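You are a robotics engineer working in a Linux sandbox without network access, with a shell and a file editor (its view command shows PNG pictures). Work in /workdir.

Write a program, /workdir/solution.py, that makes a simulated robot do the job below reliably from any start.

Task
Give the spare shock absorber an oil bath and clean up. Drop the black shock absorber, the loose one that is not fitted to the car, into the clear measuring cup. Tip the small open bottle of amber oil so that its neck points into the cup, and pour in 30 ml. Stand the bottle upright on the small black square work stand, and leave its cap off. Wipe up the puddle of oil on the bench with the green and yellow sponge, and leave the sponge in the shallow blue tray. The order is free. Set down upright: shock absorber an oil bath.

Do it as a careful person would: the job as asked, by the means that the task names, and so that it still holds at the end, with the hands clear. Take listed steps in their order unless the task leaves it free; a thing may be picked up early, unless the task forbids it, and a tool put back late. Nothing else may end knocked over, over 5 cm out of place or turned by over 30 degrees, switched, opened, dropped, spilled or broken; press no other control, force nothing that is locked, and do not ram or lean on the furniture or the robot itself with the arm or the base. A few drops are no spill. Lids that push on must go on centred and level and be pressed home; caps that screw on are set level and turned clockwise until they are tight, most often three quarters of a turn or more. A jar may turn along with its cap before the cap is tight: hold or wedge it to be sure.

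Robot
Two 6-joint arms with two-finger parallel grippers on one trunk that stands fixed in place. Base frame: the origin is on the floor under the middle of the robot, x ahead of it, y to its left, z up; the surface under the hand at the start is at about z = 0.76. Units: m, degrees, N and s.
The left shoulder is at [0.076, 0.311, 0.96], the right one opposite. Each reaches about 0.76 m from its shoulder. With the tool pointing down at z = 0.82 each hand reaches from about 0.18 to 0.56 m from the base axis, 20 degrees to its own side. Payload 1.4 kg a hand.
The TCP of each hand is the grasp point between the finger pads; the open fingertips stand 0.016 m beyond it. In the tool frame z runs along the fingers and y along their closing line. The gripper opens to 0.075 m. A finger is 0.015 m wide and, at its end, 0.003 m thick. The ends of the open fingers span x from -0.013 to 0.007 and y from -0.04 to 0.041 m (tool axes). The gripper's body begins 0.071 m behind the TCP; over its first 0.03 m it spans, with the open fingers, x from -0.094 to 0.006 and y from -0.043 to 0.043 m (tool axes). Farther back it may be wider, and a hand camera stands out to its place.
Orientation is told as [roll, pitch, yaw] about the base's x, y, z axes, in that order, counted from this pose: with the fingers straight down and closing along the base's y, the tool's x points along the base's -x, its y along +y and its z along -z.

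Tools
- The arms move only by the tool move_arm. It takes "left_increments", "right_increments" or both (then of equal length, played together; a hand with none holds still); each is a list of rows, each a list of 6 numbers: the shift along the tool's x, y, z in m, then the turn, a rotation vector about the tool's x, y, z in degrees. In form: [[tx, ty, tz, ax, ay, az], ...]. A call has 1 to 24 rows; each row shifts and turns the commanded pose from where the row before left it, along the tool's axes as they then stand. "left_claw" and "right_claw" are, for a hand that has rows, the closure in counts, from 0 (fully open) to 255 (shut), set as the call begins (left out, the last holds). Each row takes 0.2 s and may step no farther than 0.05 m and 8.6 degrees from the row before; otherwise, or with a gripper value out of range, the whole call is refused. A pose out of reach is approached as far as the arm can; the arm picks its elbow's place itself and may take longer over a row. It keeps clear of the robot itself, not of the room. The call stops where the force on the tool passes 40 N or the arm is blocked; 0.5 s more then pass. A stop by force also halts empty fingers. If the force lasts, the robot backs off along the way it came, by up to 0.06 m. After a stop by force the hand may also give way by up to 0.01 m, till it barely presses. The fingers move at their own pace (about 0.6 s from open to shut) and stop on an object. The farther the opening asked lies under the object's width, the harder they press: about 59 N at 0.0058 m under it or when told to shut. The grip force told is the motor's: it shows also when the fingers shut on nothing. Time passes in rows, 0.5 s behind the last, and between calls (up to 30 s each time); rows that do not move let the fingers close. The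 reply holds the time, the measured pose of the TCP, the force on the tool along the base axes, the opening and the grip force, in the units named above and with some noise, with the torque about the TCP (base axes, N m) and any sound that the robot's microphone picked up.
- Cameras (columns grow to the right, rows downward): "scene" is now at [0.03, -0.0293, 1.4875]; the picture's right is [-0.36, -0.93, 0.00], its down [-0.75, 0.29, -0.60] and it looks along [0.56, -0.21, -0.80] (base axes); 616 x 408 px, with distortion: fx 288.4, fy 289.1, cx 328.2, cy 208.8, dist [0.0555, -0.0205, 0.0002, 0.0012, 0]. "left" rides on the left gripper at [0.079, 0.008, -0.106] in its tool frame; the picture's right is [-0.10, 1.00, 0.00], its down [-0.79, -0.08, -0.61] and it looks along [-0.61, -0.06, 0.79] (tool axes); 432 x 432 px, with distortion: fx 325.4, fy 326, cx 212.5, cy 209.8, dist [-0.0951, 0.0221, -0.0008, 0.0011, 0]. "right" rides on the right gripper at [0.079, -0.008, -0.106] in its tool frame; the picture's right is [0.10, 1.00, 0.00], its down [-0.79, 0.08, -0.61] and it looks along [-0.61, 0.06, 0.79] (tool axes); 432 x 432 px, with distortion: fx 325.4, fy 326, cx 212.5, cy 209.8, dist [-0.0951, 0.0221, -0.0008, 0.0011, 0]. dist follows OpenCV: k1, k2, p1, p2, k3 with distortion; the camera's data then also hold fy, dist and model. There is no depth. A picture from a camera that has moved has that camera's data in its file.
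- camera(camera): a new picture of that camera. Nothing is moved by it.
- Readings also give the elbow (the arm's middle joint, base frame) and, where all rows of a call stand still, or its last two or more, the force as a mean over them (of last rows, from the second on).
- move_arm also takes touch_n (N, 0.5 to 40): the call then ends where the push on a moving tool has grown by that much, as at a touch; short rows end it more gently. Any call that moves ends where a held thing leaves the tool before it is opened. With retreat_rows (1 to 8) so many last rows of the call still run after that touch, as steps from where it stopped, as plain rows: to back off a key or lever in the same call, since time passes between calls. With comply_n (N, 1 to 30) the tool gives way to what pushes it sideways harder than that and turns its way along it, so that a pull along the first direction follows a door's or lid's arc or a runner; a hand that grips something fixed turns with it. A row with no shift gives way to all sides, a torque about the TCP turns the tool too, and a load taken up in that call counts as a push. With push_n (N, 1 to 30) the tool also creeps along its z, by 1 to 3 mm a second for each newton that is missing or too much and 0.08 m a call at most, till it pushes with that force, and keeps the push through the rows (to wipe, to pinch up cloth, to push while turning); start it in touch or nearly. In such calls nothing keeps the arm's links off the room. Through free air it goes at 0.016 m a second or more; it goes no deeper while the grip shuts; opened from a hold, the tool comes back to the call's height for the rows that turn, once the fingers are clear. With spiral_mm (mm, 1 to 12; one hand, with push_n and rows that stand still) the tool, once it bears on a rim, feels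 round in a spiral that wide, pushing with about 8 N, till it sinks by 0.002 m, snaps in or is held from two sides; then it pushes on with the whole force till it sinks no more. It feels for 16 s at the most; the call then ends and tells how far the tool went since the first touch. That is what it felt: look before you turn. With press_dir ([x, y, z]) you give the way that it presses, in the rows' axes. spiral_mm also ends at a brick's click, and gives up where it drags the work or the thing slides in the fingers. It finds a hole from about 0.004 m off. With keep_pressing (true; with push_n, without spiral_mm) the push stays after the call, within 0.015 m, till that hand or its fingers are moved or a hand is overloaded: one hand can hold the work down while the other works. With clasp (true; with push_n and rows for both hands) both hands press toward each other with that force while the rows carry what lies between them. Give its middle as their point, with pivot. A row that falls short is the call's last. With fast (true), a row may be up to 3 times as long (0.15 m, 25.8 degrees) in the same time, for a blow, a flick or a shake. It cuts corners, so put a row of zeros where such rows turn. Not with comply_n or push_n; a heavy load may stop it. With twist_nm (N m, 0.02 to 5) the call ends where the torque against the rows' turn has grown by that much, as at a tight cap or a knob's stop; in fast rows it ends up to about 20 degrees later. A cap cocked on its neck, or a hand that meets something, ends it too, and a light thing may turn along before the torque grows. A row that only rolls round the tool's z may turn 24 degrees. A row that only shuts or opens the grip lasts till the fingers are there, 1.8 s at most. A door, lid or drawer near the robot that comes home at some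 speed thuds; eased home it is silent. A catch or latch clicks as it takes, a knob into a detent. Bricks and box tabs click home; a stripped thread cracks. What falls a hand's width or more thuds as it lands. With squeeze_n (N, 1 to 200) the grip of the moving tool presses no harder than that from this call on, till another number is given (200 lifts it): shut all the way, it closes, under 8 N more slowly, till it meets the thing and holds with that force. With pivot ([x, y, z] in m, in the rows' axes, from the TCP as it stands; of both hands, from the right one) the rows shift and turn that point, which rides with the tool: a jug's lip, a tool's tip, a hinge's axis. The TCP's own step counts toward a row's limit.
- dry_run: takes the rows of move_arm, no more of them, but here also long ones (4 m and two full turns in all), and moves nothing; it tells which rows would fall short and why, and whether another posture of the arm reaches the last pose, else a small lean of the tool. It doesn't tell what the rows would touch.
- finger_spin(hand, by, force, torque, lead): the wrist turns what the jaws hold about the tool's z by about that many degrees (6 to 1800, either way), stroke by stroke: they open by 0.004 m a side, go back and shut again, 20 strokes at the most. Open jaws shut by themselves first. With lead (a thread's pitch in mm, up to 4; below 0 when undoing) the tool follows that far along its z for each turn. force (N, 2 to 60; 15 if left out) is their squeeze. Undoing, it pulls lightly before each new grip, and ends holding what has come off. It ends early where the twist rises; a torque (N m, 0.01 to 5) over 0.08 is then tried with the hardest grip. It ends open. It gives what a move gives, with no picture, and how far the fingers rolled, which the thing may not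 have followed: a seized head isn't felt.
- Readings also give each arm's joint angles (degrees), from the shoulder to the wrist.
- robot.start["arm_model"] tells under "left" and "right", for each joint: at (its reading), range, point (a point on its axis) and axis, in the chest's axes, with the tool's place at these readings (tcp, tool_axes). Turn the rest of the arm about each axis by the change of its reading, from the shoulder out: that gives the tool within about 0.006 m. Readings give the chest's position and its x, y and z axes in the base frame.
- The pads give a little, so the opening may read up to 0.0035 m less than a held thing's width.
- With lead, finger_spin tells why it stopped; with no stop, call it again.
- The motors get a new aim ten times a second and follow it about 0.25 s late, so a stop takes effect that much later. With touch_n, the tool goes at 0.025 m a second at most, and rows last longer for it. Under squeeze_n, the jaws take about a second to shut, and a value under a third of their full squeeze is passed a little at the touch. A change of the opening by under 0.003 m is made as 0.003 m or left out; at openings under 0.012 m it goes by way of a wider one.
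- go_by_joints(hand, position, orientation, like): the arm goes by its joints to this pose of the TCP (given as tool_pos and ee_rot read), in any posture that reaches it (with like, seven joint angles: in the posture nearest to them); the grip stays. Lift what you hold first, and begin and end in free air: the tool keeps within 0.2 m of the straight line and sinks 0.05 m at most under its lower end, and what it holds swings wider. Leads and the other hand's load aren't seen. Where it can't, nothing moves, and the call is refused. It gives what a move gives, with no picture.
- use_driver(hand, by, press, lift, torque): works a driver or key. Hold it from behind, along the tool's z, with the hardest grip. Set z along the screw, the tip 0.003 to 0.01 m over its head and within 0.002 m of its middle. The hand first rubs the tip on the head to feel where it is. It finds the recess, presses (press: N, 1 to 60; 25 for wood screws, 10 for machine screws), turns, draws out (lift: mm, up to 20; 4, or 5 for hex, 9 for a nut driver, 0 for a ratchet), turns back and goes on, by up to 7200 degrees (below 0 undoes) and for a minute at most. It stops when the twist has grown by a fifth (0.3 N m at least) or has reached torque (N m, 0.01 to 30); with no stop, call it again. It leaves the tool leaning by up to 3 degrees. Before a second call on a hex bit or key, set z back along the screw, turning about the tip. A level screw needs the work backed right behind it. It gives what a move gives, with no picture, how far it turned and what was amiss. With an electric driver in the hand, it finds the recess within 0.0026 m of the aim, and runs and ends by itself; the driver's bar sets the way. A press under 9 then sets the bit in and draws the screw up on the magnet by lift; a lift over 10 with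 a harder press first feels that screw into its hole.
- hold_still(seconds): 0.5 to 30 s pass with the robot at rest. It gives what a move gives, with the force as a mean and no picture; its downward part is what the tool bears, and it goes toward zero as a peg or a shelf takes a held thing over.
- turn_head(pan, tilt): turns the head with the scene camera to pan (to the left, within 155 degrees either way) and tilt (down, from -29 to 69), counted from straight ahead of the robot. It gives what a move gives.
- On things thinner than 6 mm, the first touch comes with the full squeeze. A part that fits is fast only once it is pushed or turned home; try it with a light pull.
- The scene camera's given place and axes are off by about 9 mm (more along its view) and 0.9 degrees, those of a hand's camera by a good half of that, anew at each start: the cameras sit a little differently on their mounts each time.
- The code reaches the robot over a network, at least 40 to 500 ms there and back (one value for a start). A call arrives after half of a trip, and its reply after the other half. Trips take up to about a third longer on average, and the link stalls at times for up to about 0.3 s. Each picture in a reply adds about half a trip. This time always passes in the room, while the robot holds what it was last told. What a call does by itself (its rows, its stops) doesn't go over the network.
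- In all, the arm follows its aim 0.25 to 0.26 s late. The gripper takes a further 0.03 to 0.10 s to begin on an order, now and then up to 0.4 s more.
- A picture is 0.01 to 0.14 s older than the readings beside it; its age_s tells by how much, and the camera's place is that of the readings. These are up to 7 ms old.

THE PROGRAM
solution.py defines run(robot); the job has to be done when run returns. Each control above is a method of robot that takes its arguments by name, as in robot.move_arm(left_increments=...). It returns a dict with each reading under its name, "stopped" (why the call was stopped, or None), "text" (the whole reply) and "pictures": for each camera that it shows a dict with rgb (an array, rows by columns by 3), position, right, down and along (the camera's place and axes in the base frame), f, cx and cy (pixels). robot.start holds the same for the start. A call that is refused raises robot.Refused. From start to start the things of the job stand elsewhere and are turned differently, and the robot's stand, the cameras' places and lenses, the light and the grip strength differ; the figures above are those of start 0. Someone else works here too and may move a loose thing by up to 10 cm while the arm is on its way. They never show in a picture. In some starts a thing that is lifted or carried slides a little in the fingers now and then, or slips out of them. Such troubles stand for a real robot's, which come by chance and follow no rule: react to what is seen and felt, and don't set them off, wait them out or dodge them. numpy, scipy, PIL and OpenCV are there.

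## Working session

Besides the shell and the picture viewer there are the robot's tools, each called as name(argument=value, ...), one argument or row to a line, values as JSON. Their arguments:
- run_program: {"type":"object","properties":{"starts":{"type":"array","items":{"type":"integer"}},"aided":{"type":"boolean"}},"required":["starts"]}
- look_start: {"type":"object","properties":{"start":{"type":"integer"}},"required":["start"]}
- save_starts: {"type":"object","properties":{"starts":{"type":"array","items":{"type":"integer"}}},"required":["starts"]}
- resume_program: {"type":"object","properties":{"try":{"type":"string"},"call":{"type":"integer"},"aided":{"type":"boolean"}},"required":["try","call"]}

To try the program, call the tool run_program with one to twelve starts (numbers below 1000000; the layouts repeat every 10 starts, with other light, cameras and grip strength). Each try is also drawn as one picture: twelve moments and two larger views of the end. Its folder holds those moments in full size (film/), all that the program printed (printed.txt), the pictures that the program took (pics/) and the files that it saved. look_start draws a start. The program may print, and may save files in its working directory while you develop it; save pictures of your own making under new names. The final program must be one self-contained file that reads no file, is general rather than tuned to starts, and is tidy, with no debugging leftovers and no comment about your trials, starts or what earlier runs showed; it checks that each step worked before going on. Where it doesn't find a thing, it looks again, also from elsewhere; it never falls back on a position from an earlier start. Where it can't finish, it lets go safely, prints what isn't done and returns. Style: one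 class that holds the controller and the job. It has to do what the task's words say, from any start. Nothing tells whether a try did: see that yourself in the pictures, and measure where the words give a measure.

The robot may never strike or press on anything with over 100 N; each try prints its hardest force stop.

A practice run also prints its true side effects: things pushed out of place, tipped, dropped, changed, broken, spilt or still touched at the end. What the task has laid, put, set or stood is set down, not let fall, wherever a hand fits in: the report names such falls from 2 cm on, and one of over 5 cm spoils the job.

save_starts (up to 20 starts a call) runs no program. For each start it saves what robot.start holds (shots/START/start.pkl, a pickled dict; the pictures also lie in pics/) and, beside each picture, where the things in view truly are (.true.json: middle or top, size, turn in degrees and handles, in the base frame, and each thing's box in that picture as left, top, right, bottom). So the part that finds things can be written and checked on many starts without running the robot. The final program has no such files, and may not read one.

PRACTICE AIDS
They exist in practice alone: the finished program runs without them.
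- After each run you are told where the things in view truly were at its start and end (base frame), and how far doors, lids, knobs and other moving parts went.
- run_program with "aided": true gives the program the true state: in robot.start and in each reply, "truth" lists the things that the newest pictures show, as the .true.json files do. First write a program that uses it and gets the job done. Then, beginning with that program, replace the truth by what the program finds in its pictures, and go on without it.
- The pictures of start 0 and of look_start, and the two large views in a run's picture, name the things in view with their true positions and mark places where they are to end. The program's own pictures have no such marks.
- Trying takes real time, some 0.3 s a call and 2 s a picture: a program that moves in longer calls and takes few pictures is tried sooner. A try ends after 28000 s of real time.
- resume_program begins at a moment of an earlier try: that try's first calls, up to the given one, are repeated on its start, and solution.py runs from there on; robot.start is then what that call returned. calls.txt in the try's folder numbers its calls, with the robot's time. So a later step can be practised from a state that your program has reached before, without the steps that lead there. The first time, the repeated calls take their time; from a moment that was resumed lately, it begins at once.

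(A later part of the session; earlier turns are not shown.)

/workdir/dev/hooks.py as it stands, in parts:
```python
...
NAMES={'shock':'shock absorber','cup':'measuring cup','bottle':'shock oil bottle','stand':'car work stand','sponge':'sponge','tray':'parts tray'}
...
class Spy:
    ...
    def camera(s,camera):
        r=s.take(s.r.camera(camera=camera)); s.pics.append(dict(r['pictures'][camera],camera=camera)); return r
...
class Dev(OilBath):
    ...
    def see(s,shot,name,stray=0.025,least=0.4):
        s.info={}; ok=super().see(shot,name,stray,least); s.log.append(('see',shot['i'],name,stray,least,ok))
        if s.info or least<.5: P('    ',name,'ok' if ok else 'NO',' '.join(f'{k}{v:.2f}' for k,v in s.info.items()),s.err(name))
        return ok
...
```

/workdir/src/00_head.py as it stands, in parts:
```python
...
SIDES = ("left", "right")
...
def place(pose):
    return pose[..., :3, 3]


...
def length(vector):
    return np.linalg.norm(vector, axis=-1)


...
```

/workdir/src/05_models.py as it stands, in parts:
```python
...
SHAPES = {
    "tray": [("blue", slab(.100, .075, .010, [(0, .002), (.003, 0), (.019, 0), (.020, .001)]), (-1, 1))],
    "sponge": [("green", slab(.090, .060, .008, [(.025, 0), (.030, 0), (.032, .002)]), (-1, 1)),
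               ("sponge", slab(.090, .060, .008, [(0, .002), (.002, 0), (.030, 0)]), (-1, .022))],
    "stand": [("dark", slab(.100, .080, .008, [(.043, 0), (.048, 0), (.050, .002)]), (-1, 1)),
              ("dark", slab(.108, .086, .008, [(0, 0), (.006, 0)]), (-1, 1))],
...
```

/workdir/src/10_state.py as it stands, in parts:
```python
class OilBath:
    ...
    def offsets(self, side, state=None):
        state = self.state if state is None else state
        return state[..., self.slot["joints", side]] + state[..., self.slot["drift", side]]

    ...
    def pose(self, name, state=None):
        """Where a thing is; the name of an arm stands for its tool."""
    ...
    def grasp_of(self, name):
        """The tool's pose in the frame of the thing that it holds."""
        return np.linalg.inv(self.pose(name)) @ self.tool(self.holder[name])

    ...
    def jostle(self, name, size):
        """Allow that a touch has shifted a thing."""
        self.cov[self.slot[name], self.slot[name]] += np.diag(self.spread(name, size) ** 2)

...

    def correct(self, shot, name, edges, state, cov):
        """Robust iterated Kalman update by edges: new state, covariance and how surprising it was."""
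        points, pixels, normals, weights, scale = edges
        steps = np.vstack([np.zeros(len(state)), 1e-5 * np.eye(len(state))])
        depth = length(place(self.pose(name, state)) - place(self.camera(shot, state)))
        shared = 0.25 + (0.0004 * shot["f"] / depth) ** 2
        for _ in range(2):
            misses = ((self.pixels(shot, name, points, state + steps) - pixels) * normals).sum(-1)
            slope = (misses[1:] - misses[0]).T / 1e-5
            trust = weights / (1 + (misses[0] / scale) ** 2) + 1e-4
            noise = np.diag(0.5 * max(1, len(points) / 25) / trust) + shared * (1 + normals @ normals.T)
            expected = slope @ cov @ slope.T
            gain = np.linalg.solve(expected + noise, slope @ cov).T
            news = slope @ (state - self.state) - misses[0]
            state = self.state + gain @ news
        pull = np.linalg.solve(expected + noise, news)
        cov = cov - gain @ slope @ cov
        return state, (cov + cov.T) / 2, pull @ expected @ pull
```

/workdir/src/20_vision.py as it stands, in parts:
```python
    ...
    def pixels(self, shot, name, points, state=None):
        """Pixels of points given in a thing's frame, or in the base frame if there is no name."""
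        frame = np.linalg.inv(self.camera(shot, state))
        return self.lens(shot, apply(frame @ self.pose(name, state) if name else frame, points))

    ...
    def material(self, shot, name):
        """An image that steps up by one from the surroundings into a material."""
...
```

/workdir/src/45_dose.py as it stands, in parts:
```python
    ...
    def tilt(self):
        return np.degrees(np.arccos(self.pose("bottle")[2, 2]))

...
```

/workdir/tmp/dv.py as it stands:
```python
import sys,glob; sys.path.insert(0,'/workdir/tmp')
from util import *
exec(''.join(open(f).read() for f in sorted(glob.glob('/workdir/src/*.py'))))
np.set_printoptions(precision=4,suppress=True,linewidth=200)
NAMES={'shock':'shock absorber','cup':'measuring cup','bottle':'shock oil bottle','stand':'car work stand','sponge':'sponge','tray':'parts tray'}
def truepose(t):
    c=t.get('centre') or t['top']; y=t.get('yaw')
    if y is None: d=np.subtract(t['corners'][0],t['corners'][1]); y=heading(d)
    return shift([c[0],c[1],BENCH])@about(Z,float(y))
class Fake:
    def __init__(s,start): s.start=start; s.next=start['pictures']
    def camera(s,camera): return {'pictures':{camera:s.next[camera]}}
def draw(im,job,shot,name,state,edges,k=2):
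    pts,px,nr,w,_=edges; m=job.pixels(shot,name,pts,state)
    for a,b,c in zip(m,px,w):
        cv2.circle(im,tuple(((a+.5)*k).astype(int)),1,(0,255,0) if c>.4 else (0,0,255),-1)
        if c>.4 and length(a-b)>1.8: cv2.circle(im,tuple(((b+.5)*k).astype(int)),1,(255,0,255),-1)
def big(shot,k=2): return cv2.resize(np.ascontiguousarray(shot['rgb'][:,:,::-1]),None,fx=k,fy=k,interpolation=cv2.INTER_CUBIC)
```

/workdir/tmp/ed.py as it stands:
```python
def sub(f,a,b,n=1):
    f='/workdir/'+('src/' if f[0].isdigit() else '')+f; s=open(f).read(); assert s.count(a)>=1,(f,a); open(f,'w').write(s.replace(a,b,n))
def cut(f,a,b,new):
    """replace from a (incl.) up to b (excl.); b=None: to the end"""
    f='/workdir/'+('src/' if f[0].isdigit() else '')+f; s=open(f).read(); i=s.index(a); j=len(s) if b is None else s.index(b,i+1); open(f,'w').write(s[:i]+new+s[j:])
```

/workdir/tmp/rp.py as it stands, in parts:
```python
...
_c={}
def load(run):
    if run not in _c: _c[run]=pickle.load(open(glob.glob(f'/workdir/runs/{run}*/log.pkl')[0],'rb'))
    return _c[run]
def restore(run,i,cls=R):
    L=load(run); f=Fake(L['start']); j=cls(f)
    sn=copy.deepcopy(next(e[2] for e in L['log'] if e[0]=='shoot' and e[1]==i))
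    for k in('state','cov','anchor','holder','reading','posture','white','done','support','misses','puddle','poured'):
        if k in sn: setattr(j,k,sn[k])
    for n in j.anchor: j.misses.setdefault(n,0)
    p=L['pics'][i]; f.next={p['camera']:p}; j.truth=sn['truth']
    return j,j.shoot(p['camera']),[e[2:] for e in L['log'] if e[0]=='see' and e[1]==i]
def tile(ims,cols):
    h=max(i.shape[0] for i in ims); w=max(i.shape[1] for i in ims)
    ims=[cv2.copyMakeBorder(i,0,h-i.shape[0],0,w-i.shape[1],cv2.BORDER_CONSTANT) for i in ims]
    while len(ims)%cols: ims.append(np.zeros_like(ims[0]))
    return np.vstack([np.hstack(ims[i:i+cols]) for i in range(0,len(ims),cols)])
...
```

View /workdir/tmp/a.png

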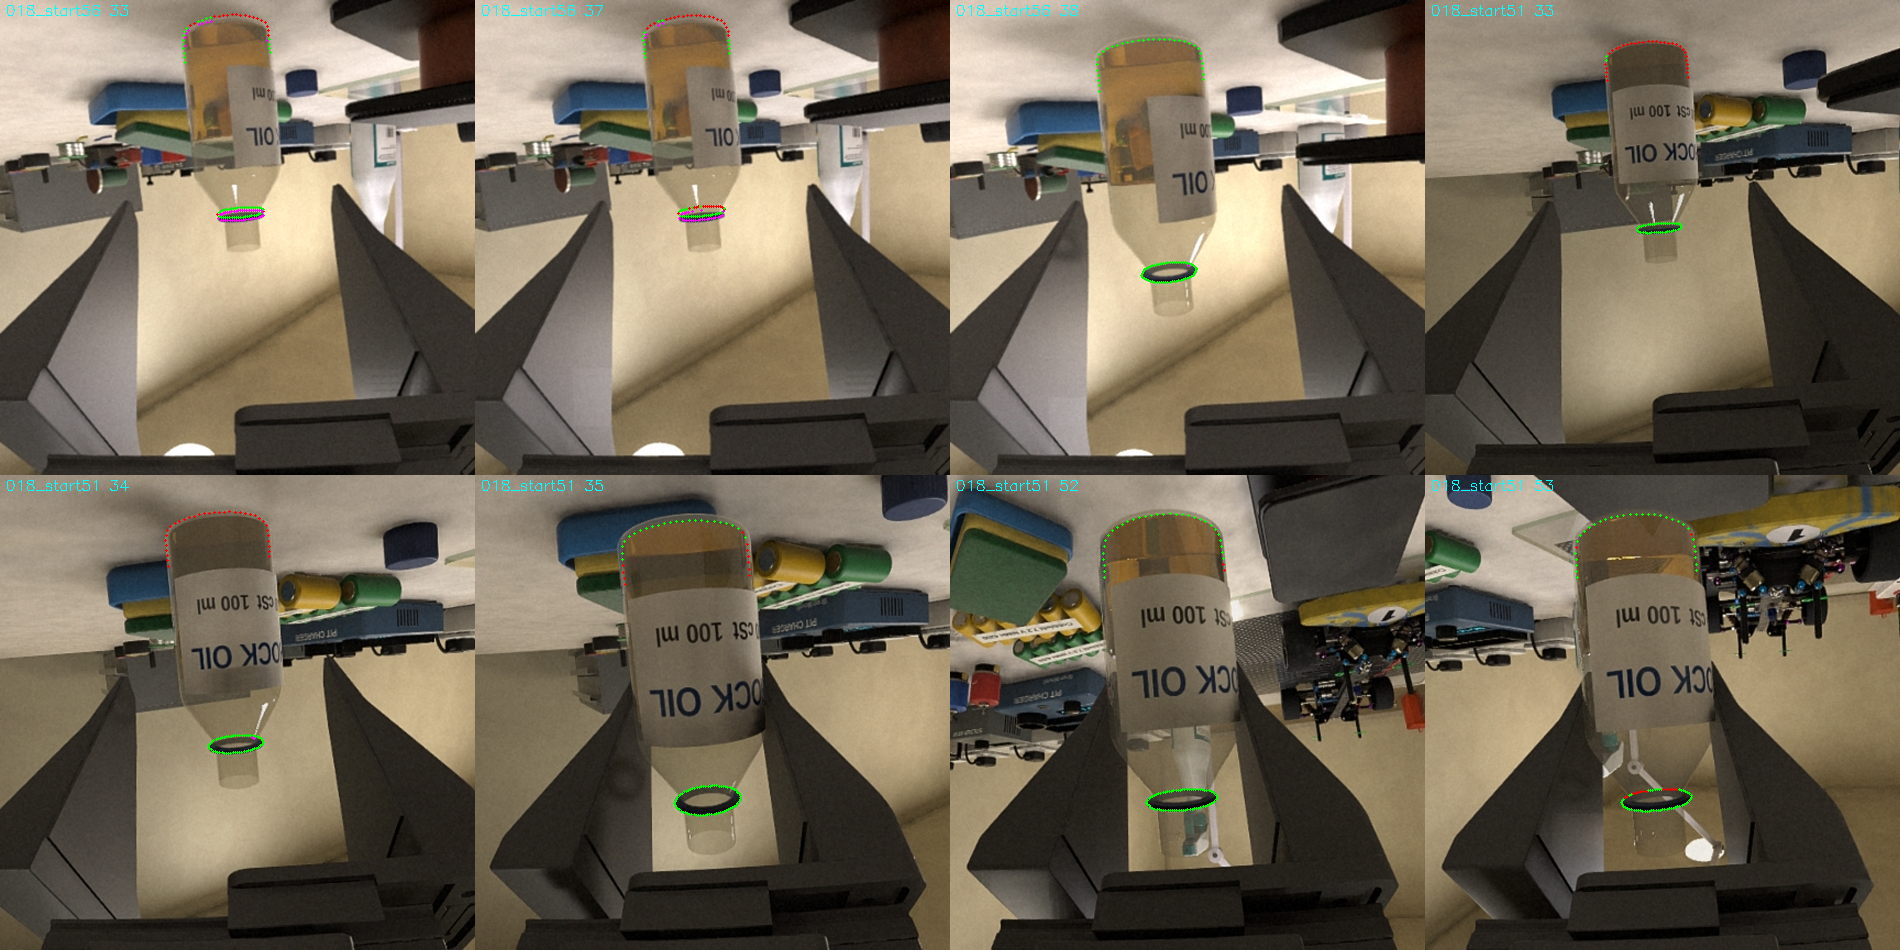

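```bash
cd /workdir/tmp; cat > z1.py <<'EOF'
from rp import *
ims=[]
for run,i in (('018_start56',33),('018_start51',33),('018_start51',34)):
    j,sh,sees=restore(run,i); K=3; j.k=K; im=big(sh,K); raw=im.copy()
    j.see(sh,'left',0); j.im=im; j.see(sh,'bottle')
    m=[cv2.resize(np.repeat((np.clip(j.material(sh,n),0,1)*255).astype(np.uint8)[...,None],3,2),None,fx=K,fy=K,interpolation=cv2.INTER_LINEAR) for n in('amber','collar')]
    ims.append(np.hstack([x[:290*K,155*K:275*K] for x in (im,np.maximum(m[0]*np.uint8([0,1,1]),m[1]))]))
    c=sh['colour']; px=j.pixels(sh,'bottle',np.array([[0,0,0.]]))[0].astype(int)
    for y in range(max(px[1]-22,0),px[1]+25,3): r,g,b=c[y,px[0]-6:px[0]+6].mean(0)+.02; print(y,'l%.2f warm %.2f cool %.2f b/r %.2f'%((r+g+b)/3,r/g,b/g,b/r))
    print()
cv2.imwrite('a.png',tile(ims,3))
EOF
python z1.py
```

```text
8 l0.58 warm 1.03 cool 0.94 b/r 0.91
11 l0.56 warm 1.04 cool 0.93 b/r 0.90
14 l0.57 warm 1.03 cool 0.92 b/r 0.89
17 l0.56 warm 1.03 cool 0.91 b/r 0.89
20 l0.48 warm 1.11 cool 0.82 b/r 0.74
23 l0.47 warm 1.20 cool 0.73 b/r 0.61
26 l0.46 warm 1.21 cool 0.73 b/r 0.60
29 l0.45 warm 1.23 cool 0.71 b/r 0.58
32 l0.44 warm 1.23 cool 0.71 b/r 0.58
35 l0.43 warm 1.22 cool 0.73 b/r 0.60
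38 l0.42 warm 1.22 cool 0.75 b/r 0.61
41 l0.47 warm 1.22 cool 0.71 b/r 0.58
44 l0.48 warm 1.24 cool 0.66 b/r 0.53
47 l0.50 warm 1.25 cool 0.67 b/r 0.53
50 l0.50 warm 1.24 cool 0.65 b/r 0.52
53 l0.51 warm 1.25 cool 0.62 b/r 0.50

28 l0.81 warm 0.99 cool 1.00 b/r 1.01
31 l0.75 warm 0.99 cool 1.00 b/r 1.01
34 l0.68 warm 1.01 cool 0.98 b/r 0.97
37 l0.65 warm 1.02 cool 0.96 b/r 0.94
40 l0.48 warm 1.05 cool 0.90 b/r 0.86
43 l0.43 warm 1.06 cool 0.84 b/r 0.79
46 l0.42 warm 1.05 cool 0.82 b/r 0.78
49 l0.42 warm 1.08 cool 0.84 b/r 0.77
52 l0.41 warm 1.09 cool 0.82 b/r 0.75
55 l0.42 warm 1.09 cool 0.85 b/r 0.78
58 l0.40 warm 1.10 cool 0.83 b/r 0.76
61 l0.39 warm 1.05 cool 0.87 b/r 0.83
64 l0.38 warm 1.08 cool 0.87 b/r 0.81
67 l0.39 warm 1.05 cool 0.86 b/r 0.82
70 l0.39 warm 1.06 cool 0.87 b/r 0.82
73 l0.39 warm 1.04 cool 0.87 b/r 0.83

28 l0.79 warm 0.99 cool 1.02 b/r 1.02
31 l0.71 warm 1.01 cool 1.00 b/r 0.99
34 l0.65 warm 1.03 cool 0.95 b/r 0.92
37 l0.57 warm 1.03 cool 0.94 b/r 0.91
40 l0.42 warm 1.06 cool 0.85 b/r 0.80
43 l0.43 warm 1.08 cool 0.85 b/r 0.79
46 l0.42 warm 1.07 cool 0.83 b/r 0.77
49 l0.40 warm 1.08 cool 0.82 b/r 0.76
52 l0.41 warm 1.09 cool 0.83 b/r 0.76
55 l0.40 warm 1.11 cool 0.85 b/r 0.76
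58 l0.40 warm 1.10 cool 0.84 b/r 0.77
61 l0.41 warm 1.09 cool 0.83 b/r 0.76
64 l0.38 warm 1.08 cool 0.89 b/r 0.83
67 l0.39 warm 1.06 cool 0.90 b/r 0.85
70 l0.39 warm 1.06 cool 0.88 b/r 0.83
73 l0.39 warm 1.05 cool 0.88 b/r 0.84
```

View /workdir/tmp/a.png

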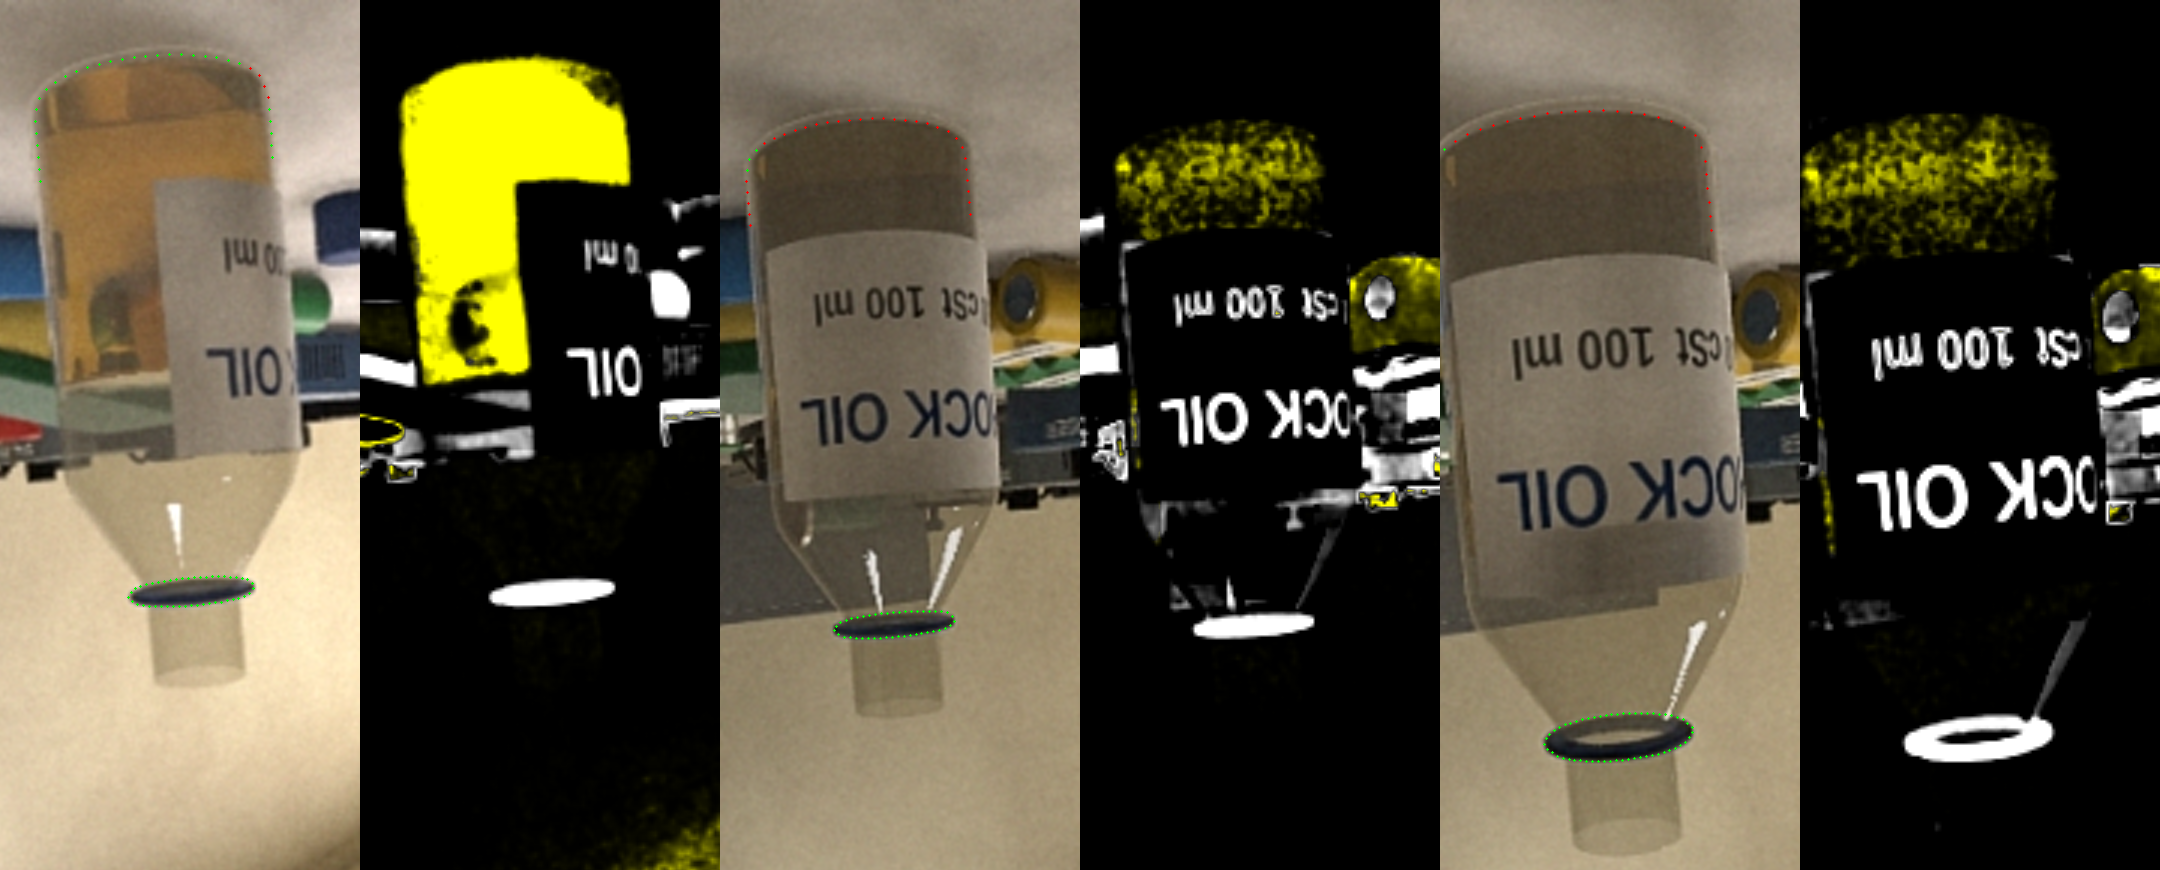

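```bash
cd /workdir; grep -A8 -E "^#(33|37|38) " runs/018_start56/out.txt | cut -c1-100; cd tmp; python - <<'EOF'
from rp import *
j,sh,sees=restore('018_start56',33); print(sees)
for name,stray,least,ok in sees:
    j.last=None; r=j.see(sh,name,stray,least); print(name,r,j.last and np.round(j.last[4:],2),j.offsets('left').round(2))
j,sh,sees=restore('018_start56',33); j.see(sh,'left',0); print(j.see(sh,'bottle'),j.last[4:],j.offsets('left').round(2))
EOF
```

```text
#33 left t=283.5
     left ok q0.73 s0.10 u0.10 
     sponge ok q0.68 s0.31 u11.09 e(3 2 3)
     stand ok q0.65 s1.11 u24.90 e(15 -6 0)
     bottle NO q0.28 s10.73 e(8 9 0)
  TROUBLE RuntimeError('the bottle is not where it was expected')
== regroup 283.5
#34 scene t=291.8
     stand ok q0.81 s0.38 u17.84 e(6 10 0)
--
#37 left t=311.2
     left ok q0.74 s0.06 u0.06 
     sponge NO q0.60 s0.03 e(4 2 3)
     stand ok q0.66 s0.60 u22.36 e(15 -5 0)
     bottle NO q0.21 s7.62 e(8 9 0)
#38 left t=313.6
     left ok q0.74 s0.04 u0.04 
     sponge NO q0.58 s0.03 e(4 3 3)
     stand NO q0.46 s1.45 e(15 -5 0)
     bottle ok q0.92 s5.03 u15.70 e(3 3 0)
  grasping bottle e(3 3 0) [0.652, -0.041, 0.814] 0 tool [ 0.6567 -0.0362  0.818 ] open 0.075 [3.7, 
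#39 left t=321.3
     bottle ok q0.89 s0.02 u0.66 e(6 6 3) t1/1
     sponge ok q0.71 s0.17 u4.68 e(6 3 2)
[('left', 0, 0.4, True), ('sponge', 0.005, 0.65, True), ('stand', 0.005, 0.65, True), ('shock', 0.005, 0.65, False), ('cup', 0.005, 0.65, False), ('bottle', 0.025, 0.4, False)]
left True [0.73 0.1 ] [ 1.08  0.23 -0.23  0.45  0.3  -2.22]
sponge True [0.68 0.31] [ 0.72  0.04 -0.09  0.46 -0.03 -2.5 ]
stand True [0.65 1.11] [ 0.74 -0.05 -0.08  0.55  0.03 -2.26]
shock False None [ 0.74 -0.05 -0.08  0.55  0.03 -2.26]
cup False None [ 0.74 -0.05 -0.08  0.55  0.03 -2.26]
bottle False [ 0.28 10.73] [ 0.74 -0.05 -0.08  0.55  0.03 -2.26]
True (np.float64(0.8749176859822635), np.float64(0.7179616482973916)) [ 1.28  0.43 -0.31  0.66  0.48 -2.06]
```

```bash
cd /workdir/tmp; cat > e10.py <<'EOF'
from ed import *
sub('10_state.py','def correct(self, shot, name, edges, state, cov):','def correct(self, shot, name, edges, state, cov, rounds=2):')
sub('10_state.py','for _ in range(2):\n            misses','for _ in range(rounds):\n            misses')
EOF
python e10.py; cat > um.py <<'EOF'
from rp import *
import collections
rows=[]
for f in sorted(glob.glob('/workdir/runs/01[68]*/log.pkl'))[int(sys.argv[1])::2]:
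    run=f.split('/')[-2]; L=load(run)
    for e in L['log']:
        if e[0]!='shoot' or L['pics'][e[1]]['camera']=='scene': continue
        sn=e[2]; cam=L['pics'][e[1]]['camera']
        if 'support' not in sn: continue
        j,sh,sees=restore(run,e[1]); sees.sort(key=lambda s:(s[2]>.5))
        for name,stray,least,ok in sees:
            if name not in j.anchor and name not in SIDES: continue
            s0,c0=j.state.copy(),j.cov.copy(); j.last=None; r=j.see(sh,name,stray,least)
            if j.last is None: continue
            s1,c1=j.state,j.cov; _,_,st,ed,q,su=j.last; j.state,j.cov=s0,c0
            u1=j.correct(sh,name,ed,st,c0,1); u2=j.correct(sh,name,ed,st,c0)
            t=j.truth.get(NAMES.get(name),{}); tl=lambda s: np.degrees(np.arccos(j.pose(name,s)[2,2]))-t.get('tilt',0) if name=='bottle' and name in j.holder else 0
            eye=place(j.camera(sh))-place(j.pose(name))
            rows.append(dict(run=run,i=e[1],name=name,held=name in j.holder,sup=j.support.get(name),inc=least>.5,ok=r,q=q,s=su,u1=u1[2],u2=u2[2],t0=tl(s0),tl=tl(st),t1=tl(u1[0]),t2=tl(u2[0]),el=np.degrees(np.arcsin(eye[2]/length(eye))),d=length(eye),t=sn['reading']['t']))
            j.state,j.cov=s1,c1
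    _c.clear() if '_c' in dir() else 0
pickle.dump(rows,open(f'um{sys.argv[1]}.pkl','wb'))
EOF
(OMP_NUM_THREADS=1 python um.py 0 & OMP_NUM_THREADS=1 python um.py 1; wait); python - <<'EOF'
import pickle,numpy as np,collections
R=pickle.load(open('um0.pkl','rb'))+pickle.load(open('um1.pkl','rb'))
G=collections.defaultdict(list)
for r in R: G[r['name'],r['held'],r['sup'],r['inc']].append(r)
np.set_printoptions(precision=1,suppress=True)
for k,v in sorted(G.items(),key=str):
    o=[r for r in v if r['ok']] or v
    print(k,len(v),'ok',sum(r['ok'] for r in v),'q',np.percentile([r['q'] for r in v],[2,10,50]).round(2),'u2',np.percentile([r['u2'] for r in o],[50,90,98]),'u1',np.percentile([r['u1'] for r in o],[50,90,98]))
B=[r for r in R if r['name']=='bottle' and r['held'] and r['ok']]
for k in('t0','tl','t1','t2'): print(k,np.percentile([r[k] for r in B],[0,2,10,50,90,98,100]))
for r in B:
    if abs(r['t0'])>2.5: print(r['run'],r['i'],*['%s %.1f'%(k,r[k]) for k in('q','u1','u2','t0','tl','t1','t2')])
EOF
```

```text
('bottle', False, 'stand', False) 18 ok 18 q [0.8 0.8 0.9] u2 [0.9 2.  2.3] u1 [0.9 2.2 2.4]
('bottle', False, 'stand', True) 43 ok 34 q [0.2 0.3 0.8] u2 [1.4 3.7 5.6] u1 [1.5 3.8 5.7]
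('bottle', False, None, False) 57 ok 42 q [0.  0.  0.9] u2 [ 2.   6.8 23.1] u1 [ 2.   7.  23.5]
('bottle', False, None, True) 241 ok 157 q [0.3 0.4 0.7] u2 [0.9 3.6 7.3] u1 [ 1.   4.2 11.3]
('bottle', True, None, False) 206 ok 206 q [0.6 0.7 0.8] u2 [0.3 1.6 3.9] u1 [ 7.6 46.4 70.4]
('cup', False, None, False) 208 ok 206 q [0.5 0.6 0.8] u2 [0.1 1.7 4.9] u1 [0.2 2.2 5. ]
('cup', False, None, True) 168 ok 144 q [0.4 0.6 0.8] u2 [ 0.9  3.4 10.8] u1 [ 1.2  4.2 12. ]
('left', False, None, False) 196 ok 191 q [0.4 0.6 0.8] u2 [0.1 0.9 7.1] u1 [0.1 0.9 7.1]
('right', False, None, False) 202 ok 202 q [0.6 0.7 0.8] u2 [0.1 0.6 6.2] u1 [0.1 0.6 6.2]
('shock', False, 'cup', True) 18 ok 0 q [0.2 0.2 0.3] u2 [14.8 46.9 56. ] u1 [16.6 53.  66.4]
('shock', False, None, False) 43 ok 42 q [0.5 0.6 0.7] u2 [ 1.8  7.1 15.7] u1 [ 2.2  7.8 24.3]
('shock', False, None, True) 199 ok 168 q [0.5 0.6 0.9] u2 [0.7 3.  5.8] u1 [1.  4.  8.6]
('shock', True, None, False) 54 ok 45 q [0.3 0.4 0.6] u2 [0.8 3.7 8.6] u1 [ 1.6  7.9 16.1]
('sponge', False, 'tray', False) 193 ok 193 q [0.7 0.7 1. ] u2 [ 2.5 15.2 23.1] u1 [ 3.2 23.9 46.3]
('sponge', False, 'tray', True) 67 ok 52 q [0.4 0.6 0.8] u2 [ 5.1 22.2 30.8] u1 [10.6 32.4 60.4]
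('sponge', False, None, False) 66 ok 66 q [0.9 1.  1. ] u2 [1.7 3.2 4.2] u1 [1.9 4.  5. ]
('sponge', False, None, True) 69 ok 68 q [0.7 0.8 0.9] u2 [1.9 4.1 5.3] u1 [2.2 4.6 6.2]
('sponge', True, None, False) 137 ok 137 q [0.5 0.6 0.7] u2 [ 1.  13.4 19.8] u1 [ 2.3 19.7 28.9]
('stand', False, None, False) 18 ok 18 q [0.5 0.6 0.7] u2 [1.2 3.8 5.1] u1 [1.6 4.5 5.3]
('stand', False, None, True) 340 ok 257 q [0.4 0.6 0.8] u2 [1.3 4.3 6.6] u1 [1.4 4.6 7.4]
('tray', False, None, False) 155 ok 146 q [0.2 0.5 0.8] u2 [ 0.7  5.3 11. ] u1 [ 0.8  5.6 12.5]
('tray', False, None, True) 183 ok 180 q [0.7 0.7 0.9] u2 [ 1.3  7.3 26.1] u1 [ 1.5  9.  32.7]
t0 [-5.4 -1.7 -1.3 -0.5  1.8  4.4  6.3]
tl [-7.3 -4.3 -2.8 -1.2 -0.1  0.5  1.5]
t1 [-5.7 -1.8 -1.5 -0.7  1.1  3.5  5.8]
t2 [-5.6 -1.7 -1.3 -0.6  1.4  3.9  6.2]
016_start33 77 q 0.8 u1 12.5 u2 6.1 t0 4.1 tl -0.1 t1 2.6 t2 3.0
016_start33 79 q 0.9 u1 6.7 u2 4.1 t0 3.2 tl -0.8 t1 2.0 t2 2.3
016_start33 83 q 0.8 u1 11.7 u2 2.7 t0 5.5 tl -1.0 t1 3.9 t2 4.9
016_start33 85 q 0.8 u1 8.7 u2 2.0 t0 5.9 tl 0.0 t1 4.7 t2 5.4
016_start33 87 q 0.8 u1 7.5 u2 1.5 t0 4.9 tl -0.5 t1 3.8 t2 4.5
016_start33 89 q 0.8 u1 5.2 u2 1.1 t0 4.4 tl -0.4 t1 3.5 t2 4.0
016_start33 91 q 0.7 u1 31.0 u2 0.9 t0 3.6 tl -7.2 t1 1.6 t2 3.2
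016_start33 93 q 0.7 u1 26.0 u2 0.7 t0 3.3 tl -7.3 t1 1.6 t2 3.0
016_start33 95 q 0.7 u1 12.9 u2 0.5 t0 3.4 tl -7.1 t1 2.2 t2 3.1
016_start33 97 q 0.6 u1 19.4 u2 0.3 t0 2.5 tl -0.4 t1 2.4 t2 2.4
016_start33 99 q 0.5 u1 3.0 u2 0.3 t0 3.1 tl 0.9 t1 3.0 t2 3.0
016_start35 28 q 0.7 u1 12.9 u2 3.1 t0 2.8 tl 0.3 t1 2.7 t2 2.5
018_start51 52 q 0.9 u1 35.6 u2 2.1 t0 6.3 tl -1.1 t1 5.8 t2 6.2
018_start51 53 q 0.8 u1 17.9 u2 1.0 t0 -5.4 tl 0.5 t1 -5.7 t2 -5.6
018_start59 38 q 0.8 u1 48.7 u2 2.1 t0 2.7 tl -2.7 t1 1.1 t2 1.9
```

```bash
cd /workdir/tmp; cat > hb.py <<'EOF'
from rp import *
np.set_printoptions(precision=1,suppress=True,linewidth=250)
class V(R):
    mode=(.1,50,1)
    def parts(s,shot,name):
        if name=='bottle' and name in s.holder and s.tilt()>s.mode[1]: return SHAPES[name][1:]
        return super().parts(shot,name)
data=[]
for f in sorted(glob.glob('/workdir/runs/01[68]*/log.pkl')):
    run=f.split('/')[-2]; L=load(run)
    idx=[e[1] for e in L['log'] if e[0]=='shoot' and L['pics'][e[1]]['camera']=='left' and 'bottle' in e[2]['holder']]
    data.append((run,[restore(run,i,V)[:2] for i in idx]))
    import rp; rp._c.clear()
for mode in eval(sys.argv[1]):
    V.mode=mode; E=[]; D=[]; print(mode)
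    for run,shots in data:
        keep=None; errs=[]; ps=[]
        for j,sh in shots:
            st0,c0,a0=j.state.copy(),j.cov.copy(),dict(j.anchor); sl=j.slot['bottle']
            if keep and np.allclose(keep[0],j.anchor['bottle']):
                j.state[sl]=keep[1]; j.cov[sl]=0; j.cov[:,sl]=0; j.cov[sl,sl]=keep[2]
            j.jostle('bottle',mode[0]); s0,cc=j.state.copy(),j.cov.copy(); j.last=None
            ok=j.see(sh,'bottle',0.01)
            if ok:
                j.state,j.cov=s0,cc; j.state,j.cov,_=j.correct(sh,'bottle',j.last[3],j.last[2],cc,mode[2])
            keep=(j.anchor['bottle'],j.state[sl].copy(),j.cov[sl,sl].copy())
            t=j.truth['shock oil bottle']; g=j.grasp_of('bottle')
            errs.append(j.tilt()-t['tilt'] if t['tilt']>10 else np.nan); ps.append('%.1f%s'%(np.degrees(np.arcsin(g[2,2])),'' if ok else '!')+('(%+.0f)'%(j.tilt()-t['tilt']) if abs(j.tilt()-t['tilt'])>2 else ''))
            j.state,j.cov,j.anchor=st0,c0,a0
        E+=errs
        if len(sys.argv)>2: print('  ',run[-2:],*ps)
    print('  err',np.nanpercentile(E,[0,2,10,50,90,98,100]))
EOF
python hb.py "[(.1,50,1),(.1,200,1)]" v
```

```text
(0.1, 50, 1)
   30 -30.8 -32.2 -32.5 -32.8 -32.6 -32.5 -32.7 -32.9 -33.0(-3) -31.9 -32.4
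   31 -30.9 -31.0 -31.2 -31.4 -31.1 -33.4(-3) -31.5 -31.3 -31.3 -31.4 -30.7 -30.1
   32 -30.7 -30.9 -30.7 -30.9 -30.9 -30.9 -31.1 -31.1 -31.2 -31.2 -31.7(-2) -30.5
   33 -29.7 -32.9 -34.2 -34.8 -38.0 -38.6 -38.8 -38.8 -38.9 -38.9 -39.0 -44.7(-6) -46.0(-7) -40.5(-2) -39.2
   34 -31.2 -31.8 -33.3(-2) -33.4 -32.7 -32.5 -32.5 -32.6 -32.6 -31.7 -31.5
   35 -29.8 -32.1 -41.1(-7) -45.0(-10) -42.3(-8) -41.1(-7) -36.7(-3) -34.4 -33.7 -33.2 -33.8
   36 -27.6 -28.2 -30.7(-3) -29.4 -30.3(-2) -30.8(-3) -30.9(-3) -30.9(-2) -30.9(-2) -31.0(-3) -30.9(-3) -31.0(-3) -29.8 -28.9
   37 -30.5 -32.0(-2) -31.7 -31.6 -31.5 -31.5 -31.5 -31.5 -31.7(-2) -31.6 -31.2
   38 -30.0 -30.7 -30.9 -30.9 -30.9 -31.1 -31.0 -31.0 -31.1 -31.1 -30.7 -30.6
   39 -30.1 -30.4 -30.8 -30.8 -31.7(-2) -31.7 -31.7(-2) -31.6(-2) -31.6(-2) -31.8(-2) -31.2 -30.1
   50 -30.8 -31.4 -31.7 -31.8(-2) -31.9 -31.9 -32.0(-2) -31.5 -32.0
   51 -30.8 -32.6 -32.8 -32.9 -33.0 -33.2 -33.3(-2) -33.4 -38.7 -39.3
   52 -29.7 -30.4 -30.7 -30.7 -30.7 -30.8 -31.0 -31.1 -31.5 -29.7
   53
   54 -31.5 -31.8 -32.1 -32.0 -33.9(-3) -32.7 -33.0 -33.2 -31.6 -31.3
   55 -30.3 -31.1 -31.6 -31.4 -31.4 -31.4 -31.4 -31.3 -30.3 -30.4
   56 -27.7 -27.9 -28.0 -28.0 -28.0 -28.1 -28.2 -28.4 -28.6 -27.2
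   57 -30.8 -31.3 -31.4 -31.6 -31.8 -31.9 -32.0 -31.4 -30.9
   58 -30.3 -30.9 -31.0 -31.2 -31.4 -31.5 -31.4 -30.5 -30.2
   59 -30.4 -33.5 -34.4 -34.6 -34.5 -34.7 -34.6 -33.9
  err [-10.4  -7.   -2.5  -1.3  -0.5   0.3   1.2]
(0.1, 200, 1)
   30 -30.8 -32.2 -32.5 -32.8 -32.7 -31.0 -32.1 -33.5(-3) -35.6(-5) -34.2(-3) -33.6
   31 -30.9 -31.0 -31.2 -31.4 -31.3 -32.0 -32.3(-2) -32.7(-3) -32.9(-3) -32.5(-2) -32.4(-3) -30.6
   32 -30.7 -30.9 -30.7 -30.9 -30.8 -30.9 -29.3 -30.1 -30.5 -30.2 -33.2(-4) -31.5
   33 -29.7 -32.9 -34.2 -34.8 -37.8 -38.7 -39.1 -39.1 -37.8 -38.1 -38.3 -37.9 -38.7 -40.7(-3) -39.9
   34 -31.2 -31.8 -33.3(-2) -33.4 -38.3(-6) -35.1(-4) -34.2(-3) -33.9(-3) -33.9(-3) -33.3(-3) -32.2
   35 -29.8 -32.1 -34.2 -35.0 -35.2 -35.0 -34.6 -33.3 -33.1 -32.9 -33.6
   36 -27.6 -28.2 -30.7(-3) -29.4 -30.3(-2) -30.3(-2) -30.7(-3) -31.5(-3) -31.6(-3) -31.8(-3) -31.1(-3) -29.4 -29.3 -28.9(-2)
   37 -30.5 -32.0(-2) -31.7 -31.6 -31.5 -31.1 -31.9 -32.2(-2) -32.6(-2) -32.7(-2) -31.7
   38 -30.0 -30.7 -30.9 -30.9 -30.7 -30.5 -29.6 -30.6 -33.1(-3) -35.3(-5) -35.3!(-6) -33.2
   39 -30.1 -30.4 -30.8 -30.8 -31.7(-2) -32.8(-3) -33.1(-4) -33.1(-4) -33.9(-4) -33.0(-3) -32.7(-2) -32.6
   50 -30.8 -31.3 -32.2(-2) -33.0(-4) -33.6(-4) -35.0(-5) -34.2(-4) -33.9(-4) -34.1
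   51 -30.8 -32.6 -34.8(-3) -35.7(-5) -37.2(-5) -36.4(-5) -37.1(-6) -36.7(-5) -40.4 -40.2
   52 -29.7 -29.9 -30.3 -30.2 -32.2(-2) -33.2(-3) -31.8(-2) -31.5 -31.4 -32.4
   53
   54 -31.5 -31.5 -31.5 -31.4 -32.3 -32.6 -32.9 -34.0 -33.4 -32.1
   55 -30.3 -30.6 -29.1 -31.5 -32.4 -31.6 -31.2 -30.9 -30.2 -30.2
   56 -27.7 -27.9 -28.3 -28.5 -29.3 -28.8 -28.5 -28.2 -28.8 -30.0
   57 -30.8 -27.3(+4) -30.5 -31.2 -31.7 -31.1 -30.7 -32.9(-3) -31.6
   58 -30.3 -31.2 -30.7 -33.5(-3) -34.4(-4) -33.5(-3) -33.9(-4) -33.3(-3) -31.9
   59 -30.4 -31.4 -33.2 -34.4 -36.6(-3) -36.7(-4) -36.7!(-3) -35.5(+3)
  err [-6.4 -5.3 -3.6 -1.5  0.2  1.1  3.6]
```

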